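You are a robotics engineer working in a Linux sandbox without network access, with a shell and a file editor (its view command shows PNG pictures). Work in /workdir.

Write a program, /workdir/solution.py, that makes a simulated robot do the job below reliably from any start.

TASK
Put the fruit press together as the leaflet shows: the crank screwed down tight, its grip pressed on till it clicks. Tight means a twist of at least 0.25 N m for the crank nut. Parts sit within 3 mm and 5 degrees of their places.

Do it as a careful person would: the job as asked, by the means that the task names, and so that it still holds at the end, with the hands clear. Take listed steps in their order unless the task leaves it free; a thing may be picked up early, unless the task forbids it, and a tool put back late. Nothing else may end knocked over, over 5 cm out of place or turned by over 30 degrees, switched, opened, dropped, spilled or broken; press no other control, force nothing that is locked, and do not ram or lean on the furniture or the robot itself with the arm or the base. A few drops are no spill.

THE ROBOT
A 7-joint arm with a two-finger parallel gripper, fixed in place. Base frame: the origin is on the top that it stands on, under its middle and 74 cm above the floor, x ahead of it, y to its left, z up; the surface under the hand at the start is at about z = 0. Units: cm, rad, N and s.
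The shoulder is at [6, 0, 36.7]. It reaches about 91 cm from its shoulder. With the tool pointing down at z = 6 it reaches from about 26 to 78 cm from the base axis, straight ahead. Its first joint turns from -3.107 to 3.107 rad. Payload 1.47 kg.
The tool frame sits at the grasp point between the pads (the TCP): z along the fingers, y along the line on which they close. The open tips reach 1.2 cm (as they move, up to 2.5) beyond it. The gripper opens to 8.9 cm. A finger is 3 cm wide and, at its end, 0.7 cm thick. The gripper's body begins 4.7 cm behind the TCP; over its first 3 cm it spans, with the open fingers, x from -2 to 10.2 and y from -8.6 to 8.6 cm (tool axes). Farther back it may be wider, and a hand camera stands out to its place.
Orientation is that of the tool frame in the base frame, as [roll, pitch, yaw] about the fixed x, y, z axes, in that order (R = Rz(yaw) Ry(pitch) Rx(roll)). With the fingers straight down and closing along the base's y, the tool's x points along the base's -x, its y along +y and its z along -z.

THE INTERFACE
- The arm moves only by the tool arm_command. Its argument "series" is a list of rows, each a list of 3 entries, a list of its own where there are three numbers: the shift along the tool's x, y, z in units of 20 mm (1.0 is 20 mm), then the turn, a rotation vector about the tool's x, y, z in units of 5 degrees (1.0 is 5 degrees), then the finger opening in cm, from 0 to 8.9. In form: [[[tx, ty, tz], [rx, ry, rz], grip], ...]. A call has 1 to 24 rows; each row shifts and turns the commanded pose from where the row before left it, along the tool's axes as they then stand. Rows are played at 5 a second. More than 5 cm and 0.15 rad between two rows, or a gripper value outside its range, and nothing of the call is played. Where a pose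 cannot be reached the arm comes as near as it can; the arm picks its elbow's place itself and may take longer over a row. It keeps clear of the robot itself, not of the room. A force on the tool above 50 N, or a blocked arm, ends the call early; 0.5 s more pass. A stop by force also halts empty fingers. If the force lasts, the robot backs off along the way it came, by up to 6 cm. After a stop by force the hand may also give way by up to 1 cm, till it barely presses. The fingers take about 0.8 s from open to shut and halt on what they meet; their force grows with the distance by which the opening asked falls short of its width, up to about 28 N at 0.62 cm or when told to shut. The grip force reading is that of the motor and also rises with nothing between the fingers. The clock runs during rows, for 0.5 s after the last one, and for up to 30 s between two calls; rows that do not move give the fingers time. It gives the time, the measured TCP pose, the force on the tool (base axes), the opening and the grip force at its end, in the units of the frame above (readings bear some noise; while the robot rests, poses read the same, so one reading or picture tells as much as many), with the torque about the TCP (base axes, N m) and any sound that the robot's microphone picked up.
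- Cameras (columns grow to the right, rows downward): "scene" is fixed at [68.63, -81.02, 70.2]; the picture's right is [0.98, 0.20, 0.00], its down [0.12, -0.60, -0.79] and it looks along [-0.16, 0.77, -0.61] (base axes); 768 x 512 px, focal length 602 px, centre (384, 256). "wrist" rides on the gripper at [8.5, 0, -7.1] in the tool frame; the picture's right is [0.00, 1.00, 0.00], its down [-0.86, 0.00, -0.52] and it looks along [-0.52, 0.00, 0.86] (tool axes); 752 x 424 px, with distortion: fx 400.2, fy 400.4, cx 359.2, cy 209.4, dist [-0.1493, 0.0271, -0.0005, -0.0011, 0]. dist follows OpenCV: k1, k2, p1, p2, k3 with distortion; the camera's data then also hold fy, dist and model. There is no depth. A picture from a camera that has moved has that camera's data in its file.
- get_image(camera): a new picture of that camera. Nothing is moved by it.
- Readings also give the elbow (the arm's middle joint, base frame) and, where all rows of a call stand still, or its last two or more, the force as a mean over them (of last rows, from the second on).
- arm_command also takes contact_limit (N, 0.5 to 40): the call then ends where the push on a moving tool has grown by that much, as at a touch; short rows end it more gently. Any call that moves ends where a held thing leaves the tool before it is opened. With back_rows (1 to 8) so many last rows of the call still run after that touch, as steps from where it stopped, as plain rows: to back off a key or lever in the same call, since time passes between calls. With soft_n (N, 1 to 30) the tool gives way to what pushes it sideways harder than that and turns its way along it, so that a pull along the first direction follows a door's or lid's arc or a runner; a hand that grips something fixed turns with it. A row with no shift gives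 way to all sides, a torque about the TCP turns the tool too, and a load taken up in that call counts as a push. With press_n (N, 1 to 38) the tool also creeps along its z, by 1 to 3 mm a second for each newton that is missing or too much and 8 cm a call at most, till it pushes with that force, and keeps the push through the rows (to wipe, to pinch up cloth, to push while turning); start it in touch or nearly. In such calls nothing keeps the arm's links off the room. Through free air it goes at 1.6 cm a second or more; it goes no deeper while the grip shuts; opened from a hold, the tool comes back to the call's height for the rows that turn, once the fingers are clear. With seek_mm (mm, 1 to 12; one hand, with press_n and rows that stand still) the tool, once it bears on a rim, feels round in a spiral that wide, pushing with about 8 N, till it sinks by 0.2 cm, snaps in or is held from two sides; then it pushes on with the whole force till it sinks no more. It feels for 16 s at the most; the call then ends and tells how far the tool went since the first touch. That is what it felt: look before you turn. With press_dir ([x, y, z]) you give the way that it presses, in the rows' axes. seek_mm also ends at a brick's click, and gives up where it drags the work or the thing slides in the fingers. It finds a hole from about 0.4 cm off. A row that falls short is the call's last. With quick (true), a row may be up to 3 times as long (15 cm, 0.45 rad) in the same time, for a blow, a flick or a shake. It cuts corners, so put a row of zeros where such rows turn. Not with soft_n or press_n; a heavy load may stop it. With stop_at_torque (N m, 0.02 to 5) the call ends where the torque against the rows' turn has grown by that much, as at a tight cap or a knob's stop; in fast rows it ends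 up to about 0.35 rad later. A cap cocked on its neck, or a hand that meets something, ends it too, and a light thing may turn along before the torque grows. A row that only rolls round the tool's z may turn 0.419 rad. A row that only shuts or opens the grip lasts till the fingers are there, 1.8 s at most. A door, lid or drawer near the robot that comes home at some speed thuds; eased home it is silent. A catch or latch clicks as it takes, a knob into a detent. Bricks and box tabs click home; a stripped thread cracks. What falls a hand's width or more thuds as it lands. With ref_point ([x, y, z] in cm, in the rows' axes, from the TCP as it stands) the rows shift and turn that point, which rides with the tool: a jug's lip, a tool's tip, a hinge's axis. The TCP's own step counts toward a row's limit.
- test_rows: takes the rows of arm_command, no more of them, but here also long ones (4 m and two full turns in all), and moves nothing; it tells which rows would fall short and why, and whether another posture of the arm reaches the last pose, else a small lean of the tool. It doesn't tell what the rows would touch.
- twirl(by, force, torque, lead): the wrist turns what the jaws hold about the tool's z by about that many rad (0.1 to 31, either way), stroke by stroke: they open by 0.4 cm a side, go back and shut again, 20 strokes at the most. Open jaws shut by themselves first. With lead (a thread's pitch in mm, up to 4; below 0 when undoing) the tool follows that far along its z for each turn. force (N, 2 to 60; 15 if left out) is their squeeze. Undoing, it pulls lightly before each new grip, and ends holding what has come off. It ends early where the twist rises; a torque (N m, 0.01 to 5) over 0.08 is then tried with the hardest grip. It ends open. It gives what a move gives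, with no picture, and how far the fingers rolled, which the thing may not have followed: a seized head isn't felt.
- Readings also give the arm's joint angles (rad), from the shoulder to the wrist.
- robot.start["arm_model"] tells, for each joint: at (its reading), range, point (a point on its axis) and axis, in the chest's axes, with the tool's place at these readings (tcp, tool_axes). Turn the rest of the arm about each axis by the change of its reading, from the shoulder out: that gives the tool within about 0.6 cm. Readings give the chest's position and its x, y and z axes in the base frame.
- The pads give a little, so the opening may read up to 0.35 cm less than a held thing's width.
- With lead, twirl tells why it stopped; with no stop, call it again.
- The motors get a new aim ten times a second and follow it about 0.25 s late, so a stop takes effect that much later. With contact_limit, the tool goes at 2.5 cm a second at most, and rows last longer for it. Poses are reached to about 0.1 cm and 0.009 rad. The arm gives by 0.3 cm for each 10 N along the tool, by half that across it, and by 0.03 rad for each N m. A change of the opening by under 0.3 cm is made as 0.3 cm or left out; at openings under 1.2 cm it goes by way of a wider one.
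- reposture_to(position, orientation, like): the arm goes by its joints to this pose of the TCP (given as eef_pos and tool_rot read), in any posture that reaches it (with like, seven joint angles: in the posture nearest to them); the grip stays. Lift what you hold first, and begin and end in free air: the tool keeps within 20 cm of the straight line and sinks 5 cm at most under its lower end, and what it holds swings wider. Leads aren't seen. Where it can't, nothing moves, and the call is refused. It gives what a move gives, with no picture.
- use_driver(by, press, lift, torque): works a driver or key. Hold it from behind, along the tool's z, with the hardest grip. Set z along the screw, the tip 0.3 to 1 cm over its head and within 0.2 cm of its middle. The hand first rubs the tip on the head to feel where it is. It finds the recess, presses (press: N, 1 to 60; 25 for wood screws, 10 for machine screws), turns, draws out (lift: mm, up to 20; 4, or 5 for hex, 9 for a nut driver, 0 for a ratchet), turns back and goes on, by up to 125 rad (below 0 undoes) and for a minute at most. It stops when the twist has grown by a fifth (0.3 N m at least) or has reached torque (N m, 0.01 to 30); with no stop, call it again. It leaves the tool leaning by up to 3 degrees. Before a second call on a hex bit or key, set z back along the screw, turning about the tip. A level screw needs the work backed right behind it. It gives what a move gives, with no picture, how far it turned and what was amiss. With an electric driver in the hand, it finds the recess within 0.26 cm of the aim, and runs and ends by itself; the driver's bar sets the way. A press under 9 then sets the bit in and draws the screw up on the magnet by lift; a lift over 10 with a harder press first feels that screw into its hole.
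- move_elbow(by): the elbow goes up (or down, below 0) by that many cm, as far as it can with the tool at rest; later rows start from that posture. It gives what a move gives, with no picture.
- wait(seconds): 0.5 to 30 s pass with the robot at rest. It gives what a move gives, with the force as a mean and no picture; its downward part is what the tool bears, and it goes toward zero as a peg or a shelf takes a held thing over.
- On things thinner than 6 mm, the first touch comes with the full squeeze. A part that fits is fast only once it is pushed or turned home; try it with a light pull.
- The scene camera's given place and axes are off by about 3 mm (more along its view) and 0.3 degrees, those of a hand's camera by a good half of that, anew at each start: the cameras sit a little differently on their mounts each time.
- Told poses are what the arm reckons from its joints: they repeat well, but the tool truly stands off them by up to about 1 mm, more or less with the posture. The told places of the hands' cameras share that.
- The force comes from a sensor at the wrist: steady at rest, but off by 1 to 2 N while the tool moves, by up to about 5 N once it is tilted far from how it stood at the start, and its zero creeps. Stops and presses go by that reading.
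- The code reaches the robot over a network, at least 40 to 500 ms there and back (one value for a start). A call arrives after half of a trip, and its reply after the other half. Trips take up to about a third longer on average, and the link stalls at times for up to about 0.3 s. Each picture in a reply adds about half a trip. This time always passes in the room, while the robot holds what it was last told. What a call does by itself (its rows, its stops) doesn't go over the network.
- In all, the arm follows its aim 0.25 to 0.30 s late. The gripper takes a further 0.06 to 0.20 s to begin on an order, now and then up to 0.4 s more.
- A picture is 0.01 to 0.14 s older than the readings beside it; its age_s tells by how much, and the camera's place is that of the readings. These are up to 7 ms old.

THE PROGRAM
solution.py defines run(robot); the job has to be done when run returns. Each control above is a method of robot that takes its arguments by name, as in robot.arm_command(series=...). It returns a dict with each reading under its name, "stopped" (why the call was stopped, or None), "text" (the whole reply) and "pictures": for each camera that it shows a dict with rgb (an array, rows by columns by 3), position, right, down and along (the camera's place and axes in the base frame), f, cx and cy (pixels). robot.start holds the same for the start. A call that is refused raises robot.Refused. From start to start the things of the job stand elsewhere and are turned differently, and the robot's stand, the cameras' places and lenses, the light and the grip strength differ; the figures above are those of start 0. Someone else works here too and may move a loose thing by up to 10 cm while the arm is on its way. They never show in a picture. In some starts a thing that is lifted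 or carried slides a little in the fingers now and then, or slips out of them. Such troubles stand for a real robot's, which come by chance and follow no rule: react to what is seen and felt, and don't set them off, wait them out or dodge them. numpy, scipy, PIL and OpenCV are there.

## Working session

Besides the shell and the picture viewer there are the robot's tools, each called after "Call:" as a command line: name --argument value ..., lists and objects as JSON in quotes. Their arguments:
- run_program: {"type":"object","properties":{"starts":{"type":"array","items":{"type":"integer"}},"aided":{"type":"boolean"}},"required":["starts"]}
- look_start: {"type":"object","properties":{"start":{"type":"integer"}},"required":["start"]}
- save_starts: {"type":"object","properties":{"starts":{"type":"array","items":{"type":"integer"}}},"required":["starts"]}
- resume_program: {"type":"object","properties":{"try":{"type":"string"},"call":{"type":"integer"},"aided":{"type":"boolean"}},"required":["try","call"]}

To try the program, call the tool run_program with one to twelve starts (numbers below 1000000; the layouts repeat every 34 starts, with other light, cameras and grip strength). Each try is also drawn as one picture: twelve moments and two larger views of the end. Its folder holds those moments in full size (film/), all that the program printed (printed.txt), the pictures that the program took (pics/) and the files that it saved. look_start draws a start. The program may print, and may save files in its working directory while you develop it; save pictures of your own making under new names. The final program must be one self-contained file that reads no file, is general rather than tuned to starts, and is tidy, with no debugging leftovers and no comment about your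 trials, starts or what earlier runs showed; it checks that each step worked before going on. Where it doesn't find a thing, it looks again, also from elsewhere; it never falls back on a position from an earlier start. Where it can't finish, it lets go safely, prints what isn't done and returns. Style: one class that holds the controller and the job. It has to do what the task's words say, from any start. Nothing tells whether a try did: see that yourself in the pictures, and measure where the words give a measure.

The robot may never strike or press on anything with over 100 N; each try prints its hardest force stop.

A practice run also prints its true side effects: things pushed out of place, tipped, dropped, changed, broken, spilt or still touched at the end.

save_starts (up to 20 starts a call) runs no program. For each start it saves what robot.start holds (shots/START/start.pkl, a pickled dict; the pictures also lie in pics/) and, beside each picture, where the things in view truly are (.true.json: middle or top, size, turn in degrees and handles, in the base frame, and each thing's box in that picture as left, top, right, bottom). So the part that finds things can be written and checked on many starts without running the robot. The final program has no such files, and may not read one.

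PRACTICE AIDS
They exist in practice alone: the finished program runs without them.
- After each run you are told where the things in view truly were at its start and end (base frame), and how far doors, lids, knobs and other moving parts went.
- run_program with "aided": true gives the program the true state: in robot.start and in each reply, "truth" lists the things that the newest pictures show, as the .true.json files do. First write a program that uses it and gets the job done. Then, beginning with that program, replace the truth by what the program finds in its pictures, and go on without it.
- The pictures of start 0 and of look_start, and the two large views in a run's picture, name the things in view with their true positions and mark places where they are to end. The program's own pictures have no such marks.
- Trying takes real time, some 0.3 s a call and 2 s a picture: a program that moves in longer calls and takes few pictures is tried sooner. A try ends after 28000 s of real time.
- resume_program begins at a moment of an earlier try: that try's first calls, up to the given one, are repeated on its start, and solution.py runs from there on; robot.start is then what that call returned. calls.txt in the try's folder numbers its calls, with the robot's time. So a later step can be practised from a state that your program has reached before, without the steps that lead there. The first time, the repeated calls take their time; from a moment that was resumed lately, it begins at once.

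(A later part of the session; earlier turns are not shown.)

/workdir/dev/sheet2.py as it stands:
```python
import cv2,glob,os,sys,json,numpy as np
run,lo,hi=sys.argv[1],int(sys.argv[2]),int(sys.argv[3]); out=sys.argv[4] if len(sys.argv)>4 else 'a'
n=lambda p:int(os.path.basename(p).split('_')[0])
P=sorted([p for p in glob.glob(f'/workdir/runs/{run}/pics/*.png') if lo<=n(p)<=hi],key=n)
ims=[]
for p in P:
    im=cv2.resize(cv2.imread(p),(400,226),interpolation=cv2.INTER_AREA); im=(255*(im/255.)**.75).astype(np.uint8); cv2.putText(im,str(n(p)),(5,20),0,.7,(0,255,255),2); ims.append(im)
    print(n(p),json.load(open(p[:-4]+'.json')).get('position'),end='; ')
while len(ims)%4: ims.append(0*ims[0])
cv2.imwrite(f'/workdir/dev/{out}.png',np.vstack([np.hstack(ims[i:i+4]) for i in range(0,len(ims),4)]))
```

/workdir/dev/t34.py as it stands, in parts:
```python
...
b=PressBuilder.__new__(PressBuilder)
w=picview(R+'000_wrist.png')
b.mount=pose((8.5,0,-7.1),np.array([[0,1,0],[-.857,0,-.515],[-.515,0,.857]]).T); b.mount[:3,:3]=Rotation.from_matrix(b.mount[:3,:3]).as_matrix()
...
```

Call:
run_program --starts '[189,205,206,207,215,228]'

```text
start 189: the program ran to its end; ended at 1852 s after 1069 calls; force stops 0; side effects: none; picture: runs/049_start189/film.png
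truly, at the start (base frame, cm): oak stave middle [42.5, 13.2, 1.3], turned -90.0 degrees; oak stave middle [39.4, -6.6, 1.9], turned 0.0 degrees; oak stave middle [36.0, 4.1, 3.5], turned 80.0 degrees; oak stave middle [42.4, -4.1, 3.6], turned 91.0 degrees; oak stave middle [28.8, 0.3, 1.9], turned -173.0 degrees; oak stave middle [28.4, -11.2, 1.9], turned -160.0 degrees; oak stave middle [30.8, 2.2, 2.7], turned -1.0 degrees; oak stave middle [51.5, -26.7, 5.3], turned -69.0 degrees; slotted ring middle [14.5, -51.6, 1.7], turned 73.0 degrees; pressing plunger middle [42.4, -73.9, 6.7], turned 59.0 degrees; spacer block middle [19.9, -69.7, 2.9], turned 72.0 degrees; thrust washer middle [18.2, -12.8, 1.8], turned 23.0 degrees; crank nut middle [39.3, -43.8, 2.7], turned -2.0 degrees; crank grip middle [26.6, -16.1, 2.6], turned 30.0 degrees; press pan middle [28.7, -30.0, 11.1], turned -90.0 degrees; fruit press board middle [32.5, -30.0, 1.6], turned -90.0 degrees
truly, at the end (base frame, cm): oak stave middle [26.2, -33.9, 10.2], turned 134.0 degrees; oak stave middle [26.2, -26.1, 10.2], turned -135.0 degrees; oak stave middle [33.9, -33.9, 10.2], turned 45.0 degrees; oak stave middle [35.6, -30.0, 10.2], turned -90.0 degrees; oak stave middle [30.1, -24.5, 10.2], turned 180.0 degrees; oak stave middle [30.0, -35.5, 10.2], turned 180.0 degrees; oak stave middle [24.6, -30.0, 10.2], turned -90.0 degrees; oak stave middle [34.0, -26.2, 10.2], turned 134.0 degrees; slotted ring middle [30.1, -30.0, 14.5], turned 89.0 degrees; pressing plunger middle [30.1, -30.0, 10.4], turned -2.0 degrees; spacer block middle [30.1, -30.1, 17.5], turned 57.0 degrees; thrust washer middle [30.1, -30.0, 19.4], turned 166.0 degrees; crank nut middle [28.8, -28.6, 22.0], turned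 133.0 degrees; crank grip middle [25.8, -25.5, 24.4], turned 53.0 degrees; press pan middle [28.7, -30.0, 11.1], turned -90.0 degrees; fruit press board middle [32.5, -30.0, 1.6], turned -90.0 degrees
The press is put together.

start 205: the program ran to its end; ended at 901 s after 518 calls; force stops 0; side effects: none; picture: runs/049_start205/film.png
truly, at the start (base frame, cm): oak stave middle [28.9, 30.4, 3.6], turned -41.0 degrees; oak stave middle [29.1, 17.9, 3.6], turned 140.0 degrees; oak stave middle [25.9, 39.8, 1.9], turned -112.0 degrees; oak stave middle [19.9, 38.7, 5.3], turned -128.0 degrees; oak stave middle [13.4, 29.8, 1.9], turned 135.0 degrees; oak stave middle [22.6, 31.0, 1.9], turned -126.0 degrees; oak stave middle [38.3, 14.1, 1.9], turned 35.0 degrees; oak stave middle [53.4, 18.2, 5.3], turned 46.0 degrees; slotted ring middle [54.4, -18.4, 2.0], turned -45.0 degrees; pressing plunger middle [76.9, -21.0, 7.0], turned 22.0 degrees; spacer block middle [63.9, -26.3, 2.9], turned 51.0 degrees; thrust washer middle [15.8, 8.6, 1.8], turned -32.0 degrees; crank nut middle [60.7, -9.1, 2.7], turned 126.0 degrees; crank grip middle [29.2, 9.3, 2.6], turned 154.0 degrees
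truly, at the end (base frame, cm): oak stave middle [47.3, -0.5, 8.6], turned 88.0 degrees; oak stave middle [46.3, -3.9, 10.2], turned -135.0 degrees; oak stave middle [25.9, 39.8, 1.9], turned -112.0 degrees; oak stave middle [46.3, 3.9, 10.2], turned -45.0 degrees; oak stave middle [13.4, 29.8, 1.9], turned 135.0 degrees; oak stave middle [22.6, 31.0, 1.9], turned -126.0 degrees; oak stave middle [38.3, 14.1, 1.9], turned 35.0 degrees; oak stave middle [42.4, 5.5, 10.2], turned 180.0 degrees; slotted ring middle [54.4, -18.4, 2.0], turned -45.0 degrees; pressing plunger middle [76.9, -21.0, 7.0], turned 22.0 degrees; spacer block middle [63.9, -26.3, 2.9], turned 51.0 degrees; thrust washer middle [15.8, 8.6, 1.8], turned -32.0 degrees; crank nut middle [60.7, -9.1, 2.7], turned 126.0 degrees; crank grip middle [29.2, 9.3, 2.6], turned 154.0 degrees; press pan middle [41.5, -0.9, 11.1], turned -45.0 degrees; fruit press board middle [44.2, 1.8, 1.6], turned -45.0 degrees
Not done: the first four staves, the other four staves, the ring, the plunger, the spacer, the washer, the crank nut, the grip, checking that the crank is still tight, the last look over all parts

start 206: the program ran to its end; ended at 2376 s after 1176 calls; force stops 0; side effects: none; picture: runs/049_start206/film.png
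truly, at the start (base frame, cm): oak stave middle [22.3, 26.1, 4.6], turned 138.0 degrees; oak stave middle [28.0, 41.9, 5.3], turned 139.0 degrees; oak stave middle [32.7, 20.5, 1.9], turned -130.0 degrees; oak stave middle [36.4, 32.7, 1.8], turned -105.0 degrees; oak stave middle [33.2, 9.1, 1.9], turned 109.0 degrees; oak stave middle [20.7, 25.4, 3.6], turned -44.0 degrees; oak stave middle [33.1, 37.4, 1.5], turned -109.0 degrees; oak stave middle [56.7, 18.4, 5.3], turned 19.0 degrees; slotted ring middle [52.0, -16.1, 2.0], turned -46.0 degrees; pressing plunger middle [83.1, -22.1, 6.6], turned 142.0 degrees; spacer block middle [61.4, -33.1, 2.9], turned -119.0 degrees; thrust washer middle [25.4, 4.6, 1.8], turned -29.0 degrees; crank nut middle [62.7, -5.2, 2.7], turned -62.0 degrees; crank grip middle [17.6, 14.7, 2.6], turned 119.0 degrees; press pan middle [41.5, -0.9, 11.1], turned -45.0 degrees; fruit press board middle [44.2, 1.8, 1.6], turned -45.0 degrees
truly, at the end (base frame, cm): oak stave middle [36.9, 0.0, 10.2], turned 90.0 degrees; oak stave middle [46.3, 3.8, 10.2], turned -45.0 degrees; oak stave middle [38.5, -3.9, 10.2], turned -46.0 degrees; oak stave middle [38.5, 3.9, 10.2], turned -135.0 degrees; oak stave middle [42.4, -5.5, 10.2], turned 1.0 degrees; oak stave middle [47.9, -0.1, 10.2], turned -91.0 degrees; oak stave middle [46.3, -3.9, 10.2], turned -135.0 degrees; oak stave middle [42.4, 5.4, 10.2], turned 180.0 degrees; slotted ring middle [42.3, 0.0, 14.5], turned -45.0 degrees; pressing plunger middle [42.4, -0.1, 10.4], turned -122.0 degrees; spacer block middle [42.3, -0.1, 17.5], turned -60.0 degrees; thrust washer middle [42.4, -0.1, 19.4], turned 142.0 degrees; crank nut middle [43.7, -1.4, 22.0], turned -44.0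 degrees; crank grip middle [46.8, -4.4, 24.4], turned -108.0 degrees; press pan middle [41.5, -1.0, 11.1], turned -45.0 degrees; fruit press board middle [44.2, 1.8, 1.6], turned -45.0 degrees
The press is put together.

start 207: the program ran to its end; ended at 1790 s after 1102 calls; force stops 0; side effects: none; picture: runs/049_start207/film.png
truly, at the start (base frame, cm): oak stave middle [42.0, 53.2, 1.6], turned -18.0 degrees; oak stave middle [29.8, 28.7, 1.9], turned -174.0 degrees; oak stave middle [34.1, 51.9, 1.9], turned 93.0 degrees; oak stave middle [27.7, 45.6, 1.9], turned -166.0 degrees; oak stave middle [30.8, 39.7, 6.7], turned 29.0 degrees; oak stave middle [39.9, 36.6, 1.9], turned -177.0 degrees; oak stave middle [48.4, 40.0, 1.9], turned -166.0 degrees; oak stave middle [52.8, 32.0, 5.3], turned -107.0 degrees; slotted ring middle [22.9, -8.5, 2.0], turned 96.0 degrees; pressing plunger middle [35.5, -27.2, 7.0], turned -52.0 degrees; spacer block middle [21.5, -23.4, 2.9], turned 25.0 degrees; thrust washer middle [23.6, 33.4, 1.8], turned 136.0 degrees; crank nut middle [45.2, 2.3, 2.7], turned -116.0 degrees; crank grip middle [23.6, 27.9, 2.6], turned 114.0 degrees; press pan middle [28.7, 10.0, 11.1], turned -90.0 degrees; fruit press board middle [32.5, 10.0, 1.6], turned -90.0 degrees
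truly, at the end (base frame, cm): oak stave middle [35.5, 9.9, 10.2], turned -90.0 degrees; oak stave middle [26.1, 13.8, 10.2], turned 45.0 degrees; oak stave middle [24.5, 10.0, 10.2], turned -90.0 degrees; oak stave middle [33.9, 13.8, 10.2], turned 134.0 degrees; oak stave middle [30.0, 4.5, 10.2], turned 180.0 degrees; oak stave middle [30.0, 15.4, 10.2], turned 180.0 degrees; oak stave middle [26.1, 6.1, 10.2], turned -45.0 degrees; oak stave middle [33.8, 6.1, 10.2], turned 45.0 degrees; slotted ring middle [30.0, 9.9, 14.5], turned 180.0 degrees; pressing plunger middle [30.0, 9.9, 10.4], turned 75.0 degrees; spacer block middle [30.0, 10.0, 17.5], turned 106.0 degrees; thrust washer middle [30.0, 9.9, 19.4], turned -76.0 degrees; crank nut middle [28.4, 8.9, 22.0], turned -147.0 degrees; crank grip middle [24.8, 6.6, 24.4], turned 43.0 degrees; press pan middle [28.7, 10.0, 11.1], turned -90.0 degrees; fruit press board middle [32.5, 10.0, 1.6], turned -90.0 degrees
The press is put together.

start 215: the program ran to its end; ended at 2167 s after 1295 calls; force stops 0; side effects: none; picture: runs/049_start215/film.png
truly, at the start (base frame, cm): oak stave middle [31.2, 10.9, 1.9], turned 54.0 degrees; oak stave middle [13.2, 32.6, 1.2], turned -45.0 degrees; oak stave middle [22.5, 37.2, 2.7], turned -31.0 degrees; oak stave middle [27.8, 26.8, 1.9], turned 46.0 degrees; oak stave middle [21.5, 19.9, 1.9], turned 26.0 degrees; oak stave middle [37.7, 17.8, 1.9], turned -141.0 degrees; oak stave middle [27.6, 42.2, 5.3], turned 122.0 degrees; oak stave middle [54.2, 17.9, 5.3], turned -160.0 degrees; slotted ring middle [53.0, -15.3, 2.0], turned 139.0 degrees; pressing plunger middle [74.4, -21.3, 7.0], turned 102.0 degrees; spacer block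 middle [61.2, -26.1, 2.9], turned -57.0 degrees; thrust washer middle [14.6, 22.2, 1.8], turned -48.0 degrees; crank nut middle [66.3, -6.4, 2.7], turned -168.0 degrees; crank grip middle [17.7, 8.2, 2.6], turned -43.0 degrees
truly, at the end (base frame, cm): oak stave middle [36.9, 0.1, 10.2], turned 90.0 degrees; oak stave middle [42.4, -5.4, 10.2], turned 0.0 degrees; oak stave middle [46.3, 3.9, 10.2], turned -45.0 degrees; oak stave middle [38.6, 4.0, 10.2], turned -135.0 degrees; oak stave middle [47.9, 0.0, 10.2], turned -90.0 degrees; oak stave middle [38.5, -3.8, 10.2], turned -45.0 degrees; oak stave middle [46.3, -3.8, 10.2], turned 45.0 degrees; oak stave middle [42.4, 5.5, 10.2], turned 0.0 degrees; slotted ring middle [42.4, 0.1, 14.5], turned -135.0 degrees; pressing plunger middle [42.4, 0.1, 10.4], turned 47.0 degrees; spacer block middle [42.5, 0.1, 17.5], turned -40.0 degrees; thrust washer middle [42.5, 0.1, 19.4], turned -158.0 degrees; crank nut middle [43.2, -1.7, 22.0], turned -66.0 degrees; crank grip middle [45.0, -5.6, 24.4], turned -106.0 degrees; press pan middle [41.5, -0.9, 11.1], turned -45.0 degrees; fruit press board middle [44.2, 1.8, 1.6], turned -45.0 degrees
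The press is put together.

start 228: the program ran to its end; ended at 2217 s after 1016 calls; force stops 0; side effects: none; picture: runs/049_start228/film.png
truly, at the start (base frame, cm): oak stave middle [64.4, 9.7, 2.5], turned 152.0 degrees; oak stave middle [50.0, 8.4, 2.8], turned 129.0 degrees; oak stave middle [70.7, 15.3, 3.1], turned -107.0 degrees; oak stave middle [69.9, 16.9, 1.9], turned 11.0 degrees; oak stave middle [59.3, 3.7, 1.9], turned 152.0 degrees; oak stave middle [64.5, 21.5, 1.9], turned -40.0 degrees; oak stave middle [45.0, 6.2, 1.9], turned -61.0 degrees; oak stave middle [53.0, -7.5, 1.9], turned -109.0 degrees; slotted ring middle [17.0, -19.1, 2.0], turned -135.0 degrees; pressing plunger middle [8.1, -42.5, 6.6], turned 163.0 degrees; spacer block middle [2.7, -29.4, 2.9], turned -28.0 degrees; thrust washer middle [42.6, 13.9, 1.8], turned 54.0 degrees; crank nut middle [31.4, -32.8, 2.7], turned 71.0 degrees; crank grip middle [46.9, 19.5, 2.6], turned 90.0 degrees; press pan middle [34.4, -6.1, 11.1], turned -135.0 degrees; fruit press board middle [37.1, -8.8, 1.6], turned -135.0 degrees
truly, at the end (base frame, cm): oak stave middle [31.5, -3.2, 10.2], turned 45.0 degrees; oak stave middle [35.4, -1.6, 10.2], turned 180.0 degrees; oak stave middle [39.3, -11.0, 10.2], turned -135.0 degrees; oak stave middle [40.9, -7.1, 10.2], turned -90.0 degrees; oak stave middle [39.3, -3.2, 10.2], turned -45.0 degrees; oak stave middle [35.4, -12.5, 10.2], turned 180.0 degrees; oak stave middle [29.9, -7.1, 10.2], turned -90.0 degrees; oak stave middle [31.5, -10.9, 10.2], turned 135.0 degrees; slotted ring middle [35.4, -7.1, 14.5], turned -135.0 degrees; pressing plunger middle [35.5, -7.1, 10.4], turned 166.0 degrees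; spacer block middle [35.4, -7.1, 17.5], turned 66.0 degrees; thrust washer middle [35.5, -7.1, 19.4], turned 28.0 degrees; crank nut middle [36.4, -8.7, 22.0], turned -58.0 degrees; crank grip middle [38.7, -12.3, 24.4], turned 105.0 degrees; press pan middle [34.5, -6.1, 11.1], turned -135.0 degrees; fruit press board middle [37.1, -8.8, 1.6], turned -135.0 degrees
The press is put together.
```

```bash
cd /workdir; cat runs/049_start205/printed.txt; awk '{print $1":"$2":"substr($4,1,3)}' runs/049_start205/calls.txt | tr '\n' ' ' | cut -c1-7000; ls runs/049_start205/pics/*.png | sed 's/.*\///;s/_wrist.png//' | sort -n | tr '\n' ' '
```

```text
Not done: the first four staves, the other four staves, the ring, the plunger, the spacer, the washer, the crank nut, the grip, checking that the crank is still tight, the last look over all parts
1:1.6:arm 2:3.7:rep 3:5.4:rep 4:7.1:rep 5:7.3:get 6:7.8:get 7:9.9:rep 8:10.1:get 9:12.1:rep 10:13.8:rep 11:15.6:rep 12:15.8:get 13:17.9:rep 14:19.7:rep 15:21.6:rep 16:23.2:rep 17:23.4:get 18:25.2:rep 19:28.0:rep 20:29.9:rep 21:31.7:rep 22:34.6:rep 23:35.8:rep 24:36.1:get 25:38.2:rep 26:40.1:rep 27:42.1:rep 28:43.7:rep 29:43.9:get 30:46.9:rep 31:49.0:rep 32:51.1:rep 33:53.2:rep 34:53.5:get 35:55.8:rep 36:56.0:get 37:58.5:rep 38:60.5:rep 39:60.8:get 40:63.0:rep 41:65.1:rep 42:67.2:rep 43:67.5:get 44:75.7:rep 45:78.2:rep 46:79.8:rep 47:80.0:get 48:82.2:rep 49:85.0:rep 50:86.9:rep 51:87.2:get 52:88.9:rep 53:90.5:rep 54:90.7:get 55:97.7:rep 56:97.9:get 57:100.1:rep 58:102.1:rep 59:104.0:rep 60:104.3:get 61:106.0:rep 62:107.8:rep 63:108.0:get 64:110.0:rep 65:111.7:rep 66:111.9:get 67:122.4:rep 68:124.9:rep 69:125.1:get 70:128.0:rep 71:130.0:rep 72:131.9:rep 73:133.8:rep 74:134.0:get 75:139.0:arm 76:140.7:rep 77:142.3:rep 78:145.1:arm 79:145.4:get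 80:148.4:arm 81:150.4:arm 82:152.0:arm 83:154.2:arm 84:156.0:arm 85:156.3:get 86:158.4:rep 87:160.1:rep 88:161.8:rep 89:163.6:rep 90:163.8:get 91:166.9:arm 92:168.7:arm 93:168.9:get 94:170.2:arm 95:171.6:arm 96:174.8:arm 97:177.8:arm 98:179.2:arm 99:182.0:arm 100:182.2:get 101:184.1:arm 102:186.2:rep 103:186.4:get 104:188.4:rep 105:190.3:rep 106:192.1:rep 107:192.4:get 108:196.8:arm 109:198.8:rep 110:200.9:rep 111:203.3:arm 112:203.6:get 113:206.6:arm 114:208.6:arm 115:210.0:arm 116:212.2:arm 117:214.0:arm 118:214.3:get 119:216.1:rep 120:217.8:rep 121:219.9:rep 122:221.6:rep 123:224.1:rep 124:224.3:get 125:228.2:arm 126:230.0:arm 127:230.2:get 128:231.7:arm 129:233.1:arm 130:234.4:arm 131:242.0:arm 132:243.6:arm 133:244.6:arm 134:246.0:arm 135:247.0:arm 136:248.6:arm 137:249.6:arm 138:251.0:arm 139:252.0:arm 140:253.8:arm 141:254.8:arm 142:256.2:arm 143:257.2:arm 144:259.0:arm 145:260.0:arm 146:261.4:arm 147:262.6:arm 148:264.7:arm 149:265.7:arm 150:267.1:arm 151:268.3:arm 152:270.5:arm 153:271.9:arm 154:274.7:arm 155:274.9:get 156:276.8:arm 157:278.0:rep 158:279.8:rep 159:280.0:get 160:282.3:rep 161:284.4:rep 162:286.5:rep 163:286.7:get 164:292.2:arm 165:294.2:rep 166:295.9:rep 167:299.9:arm 168:300.1:get 169:303.1:arm 170:305.1:arm 171:307.1:arm 172:309.3:arm 173:311.1:arm 174:311.4:get 175:312.9:rep 176:314.9:rep 177:316.8:rep 178:319.4:rep 179:321.4:rep 180:321.6:get 181:324.9:arm 182:326.6:arm 183:326.9:get 184:328.2:arm 185:329.6:arm 186:332.8:arm 187:335.7:arm 188:337.1:arm 189:339.9:arm 190:340.2:get 191:341.6:arm 192:342.9:rep 193:344.6:rep 194:346.3:rep 195:348.1:rep 196:348.3:get 197:350.4:rep 198:352.4:rep 199:354.4:rep 200:354.6:get 201:358.9:arm 202:360.6:rep 203:362.2:rep 204:366.2:arm 205:366.5:get 206:369.5:arm 207:371.5:arm 208:373.1:arm 209:375.1:arm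 210:376.8:arm 211:377.0:get 212:378.8:arm 213:380.9:rep 214:382.9:rep 215:384.9:rep 216:386.1:rep 217:386.3:get 218:388.0:arm 219:389.2:rep 220:389.4:get 221:391.1:arm 222:392.1:rep 223:392.4:get 224:395.8:arm 225:397.6:arm 226:397.9:get 227:399.8:arm 228:401.1:arm 229:404.4:arm 230:407.0:arm 231:408.4:arm 232:411.1:arm 233:411.4:get 234:412.8:rep 235:414.7:rep 236:416.6:rep 237:418.5:rep 238:420.4:rep 239:421.5:rep 240:421.8:get 241:423.8:rep 242:425.6:rep 243:427.5:rep 244:427.7:get 245:429.6:rep 246:431.0:rep 247:431.2:get 248:433.5:rep 249:435.6:rep 250:437.4:rep 251:439.1:rep 252:439.4:get 253:441.7:rep 254:443.8:rep 255:444.0:get 256:449.9:rep 257:450.1:get 258:452.2:rep 259:454.1:rep 260:455.9:rep 261:456.2:get 262:458.2:rep 263:460.1:rep 264:462.1:rep 265:464.0:rep 266:464.2:get 267:469.3:rep 268:469.5:get 269:471.5:rep 270:473.3:rep 271:475.2:rep 272:475.4:get 273:477.0:rep 274:478.7:rep 275:480.3:rep 276:480.6:get 277:485.5:rep 278:485.8:get 279:487.9:rep 280:489.8:rep 281:491.8:rep 282:492.0:get 283:493.9:rep 284:495.8:rep 285:497.6:rep 286:497.8:get 287:503.2:rep 288:503.5:get 289:505.4:rep 290:507.2:rep 291:509.0:rep 292:509.3:get 293:511.3:rep 294:513.1:rep 295:513.4:get 296:518.3:rep 297:518.5:get 298:520.5:rep 299:522.3:rep 300:524.0:rep 301:525.7:rep 302:525.9:get 303:527.5:rep 304:529.1:rep 305:530.7:rep 306:530.9:get 307:535.7:rep 308:536.0:get 309:537.9:rep 310:539.7:rep 311:541.5:rep 312:541.8:get 313:543.6:rep 314:545.2:rep 315:545.4:get 316:550.5:rep 317:550.7:get 318:552.8:rep 319:554.8:rep 320:556.7:rep 321:557.0:get 322:558.8:rep 323:560.5:rep 324:560.8:get 325:565.5:rep 326:565.7:get 327:567.8:rep 328:569.6:rep 329:569.9:get 330:571.9:rep 331:573.8:rep 332:575.7:rep 333:577.7:rep 334:577.9:get 335:581.8:rep 336:582.0:get 337:584.0:rep 338:585.8:rep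 339:587.5:rep 340:587.8:get 341:589.6:rep 342:591.2:rep 343:591.4:get 344:596.4:rep 345:596.6:get 346:598.6:rep 347:600.4:rep 348:602.2:rep 349:602.4:get 350:604.0:rep 351:605.5:rep 352:607.1:rep 353:607.4:get 354:612.9:rep 355:613.2:get 356:615.1:rep 357:616.9:rep 358:619.0:rep 359:620.9:rep 360:621.1:get 361:623.0:rep 362:624.7:rep 363:624.9:get 364:629.3:rep 365:629.5:get 366:631.5:rep 367:633.4:rep 368:635.3:rep 369:635.5:get 370:637.6:rep 371:639.5:rep 372:641.4:rep 373:643.2:rep 374:643.5:get 375:648.8:rep 376:649.1:get 377:652.0:rep 378:654.8:rep 379:656.8:rep 380:657.0:get 381:659.0:rep 382:661.0:rep 383:661.3:get 384:663.4:rep 385:663.6:get 386:665.6:rep 387:667.4:rep 388:667.6:get 389:669.9:rep 390:672.0:rep 391:674.1:rep 392:674.3:get 393:679.3:rep 394:679.5:get 395:681.6:rep 396:683.7:rep 397:686.5:rep 398:686.7:get 399:688.6:rep 400:690.5:rep 401:690.7:get 402:695.0:rep 403:695.2:get 404:697.2:rep 405:699.0:rep 406:699.3:get 407:701.5:rep 408:703.6:rep 409:705.7:rep 410:705.9:get 411:710.9:rep 412:711.1:get 413:713.3:rep 414:715.3:rep 415:717.3:rep 416:719.3:rep 417:719.5:get 418:721.7:rep 419:723.7:rep 420:723.9:get 421:728.8:rep 422:729.0:get 423:731.0:rep 424:732.8:rep 425:733.0:get 426:735.3:rep 427:737.3:rep 428:739.4:rep 429:739.6:get 430:744.5:rep 431:744.9:get 432:747.0:rep 433:748.9:rep 434:750.9:rep 435:751.1:get 436:753.8:rep 437:755.5:rep 438:755.7:get 439:760.9:rep 440:761.2:get 441:763.3:rep 442:765.3:rep 443:765.6:get 444:767.6:rep 445:769.5:rep 446:771.4:rep 447:773.3:rep 448:773.5:get 449:779.3:rep 450:779.5:get 451:781.8:rep 452:783.9:rep 453:784.1:get 454:786.0:rep 455:787.6:rep 456:787.8:get 457:792.7:rep 458:792.9:get 459:794.9:rep 460:796.7:rep 461:798.5:rep 462:798.7:get 463:800.3:rep 464:802.1:rep 465:803.9:rep 466:804.2:get 467:808.8:rep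 468:809.0:get 469:811.0:rep 470:812.9:rep 471:814.8:rep 472:816.6:rep 473:816.9:get 474:819.0:rep 475:820.8:rep 476:821.1:get 477:826.3:rep 478:826.5:get 479:828.7:rep 480:830.6:rep 481:832.5:rep 482:832.7:get 483:834.8:rep 484:836.7:rep 485:838.5:rep 486:840.4:rep 487:840.9:get 488:845.7:rep 489:845.9:get 490:848.0:rep 491:849.8:rep 492:851.7:rep 493:853.5:rep 494:853.8:get 495:855.9:rep 496:857.7:rep 497:858.0:get 498:864.0:rep 499:864.2:get 500:866.2:rep 501:868.1:rep 502:870.0:rep 503:870.2:get 504:872.3:rep 505:874.2:rep 506:876.1:rep 507:877.9:rep 508:878.2:get 509:884.2:rep 510:884.4:get 511:886.4:rep 512:888.4:rep 513
000 000_scene.png 006 007_scene.png 009 014 020 029 036 042 045 048 053 058 063 067 070 075 078 082 086 092 098 105 111 115 123 126 131 137 144 151 154 186 190 194 200 207 213 217 224 231 235 241 247 254 257 260 263 271 278 282 286 291 294 296 301 306 308 312 317 319 323 327 329 334 337 339 344 348 351 355 358 360 364 367 370 373 378 380 384 387 390 394 398 400 405 408 411 415 420 422 426 429 432 435 439 441 445 448 450 454 458 460 465 468 470 473 478 480 484 487 489 492 497 500 503 506 508 512 516 518 523 527 529 533 538 540 545 548 550 555 560 562 566 569 
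```

View /workdir/runs/049_start205/film.png

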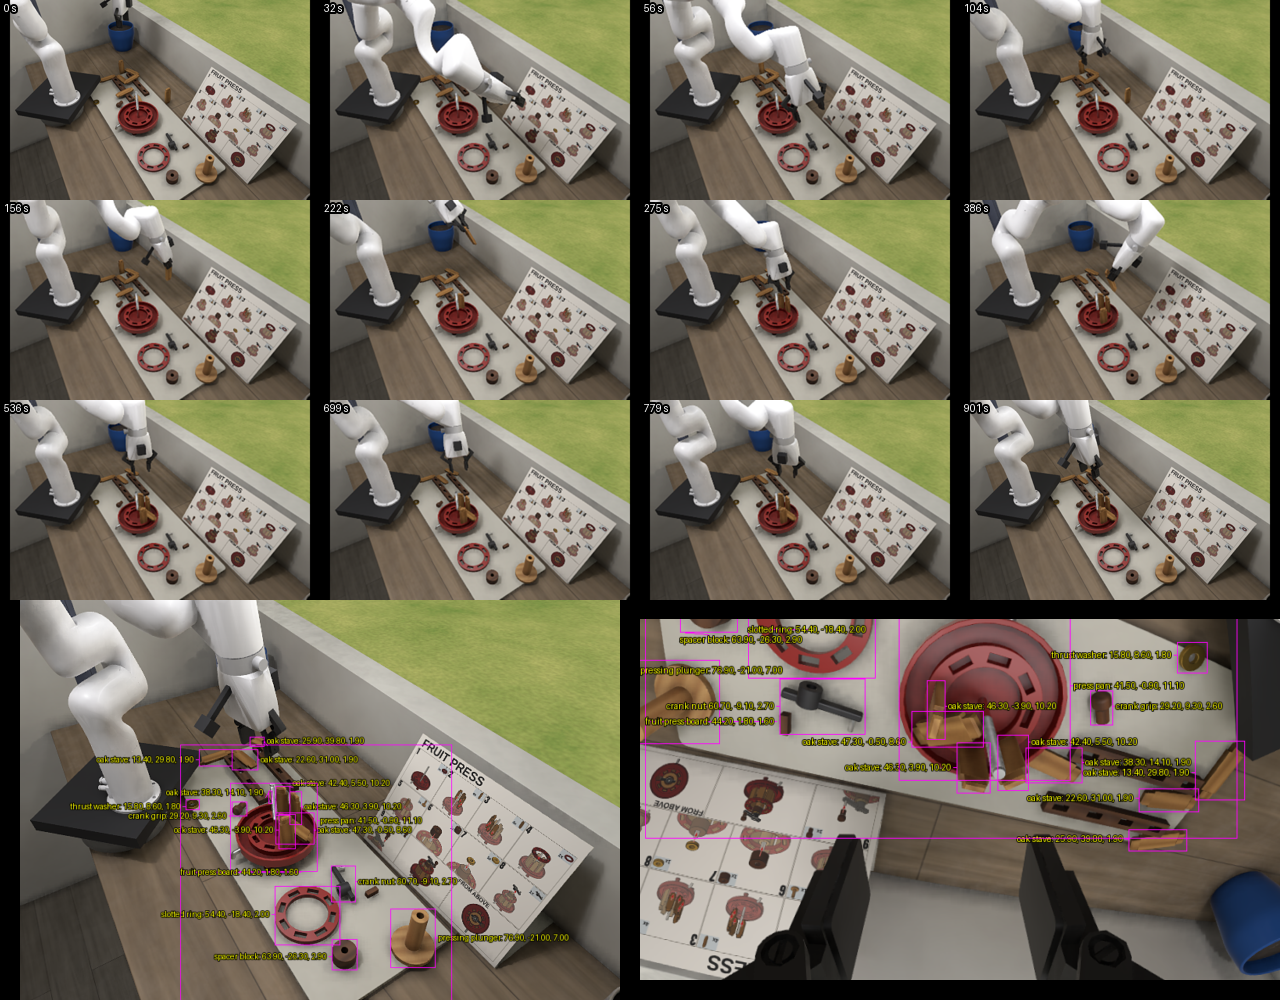

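```bash
cd /workdir && python3 dev/sheet2.py 049_start205 235 320
```

```text
235 [40.16, 23.56, 24.84]; 241 [39.64, 42.94, 12.5]; 247 [37.85, 41.0, 21.4]; 254 [46.99, 0.01, 42.79]; 257 [48.28, 0.41, 44.18]; 260 [48.3, 0.47, 46.31]; 263 [48.37, 0.39, 29.58]; 271 [51.57, 0.33, 30.85]; 278 [59.28, 6.59, 31.42]; 282 [39.35, -14.64, 37.41]; 286 [47.37, -17.18, 37.06]; 291 [38.88, 14.43, 37.06]; 294 [65.05, -0.2, 27.62]; 296 [56.5, -6.04, 38.81]; 301 [38.64, 14.02, 35.85]; 306 [35.83, -20.22, 31.27]; 308 [38.66, -15.19, 35.85]; 312 [62.49, 8.26, 26.37]; 317 [35.79, 19.05, 31.28]; 319 [56.64, 4.87, 38.7]; 
```

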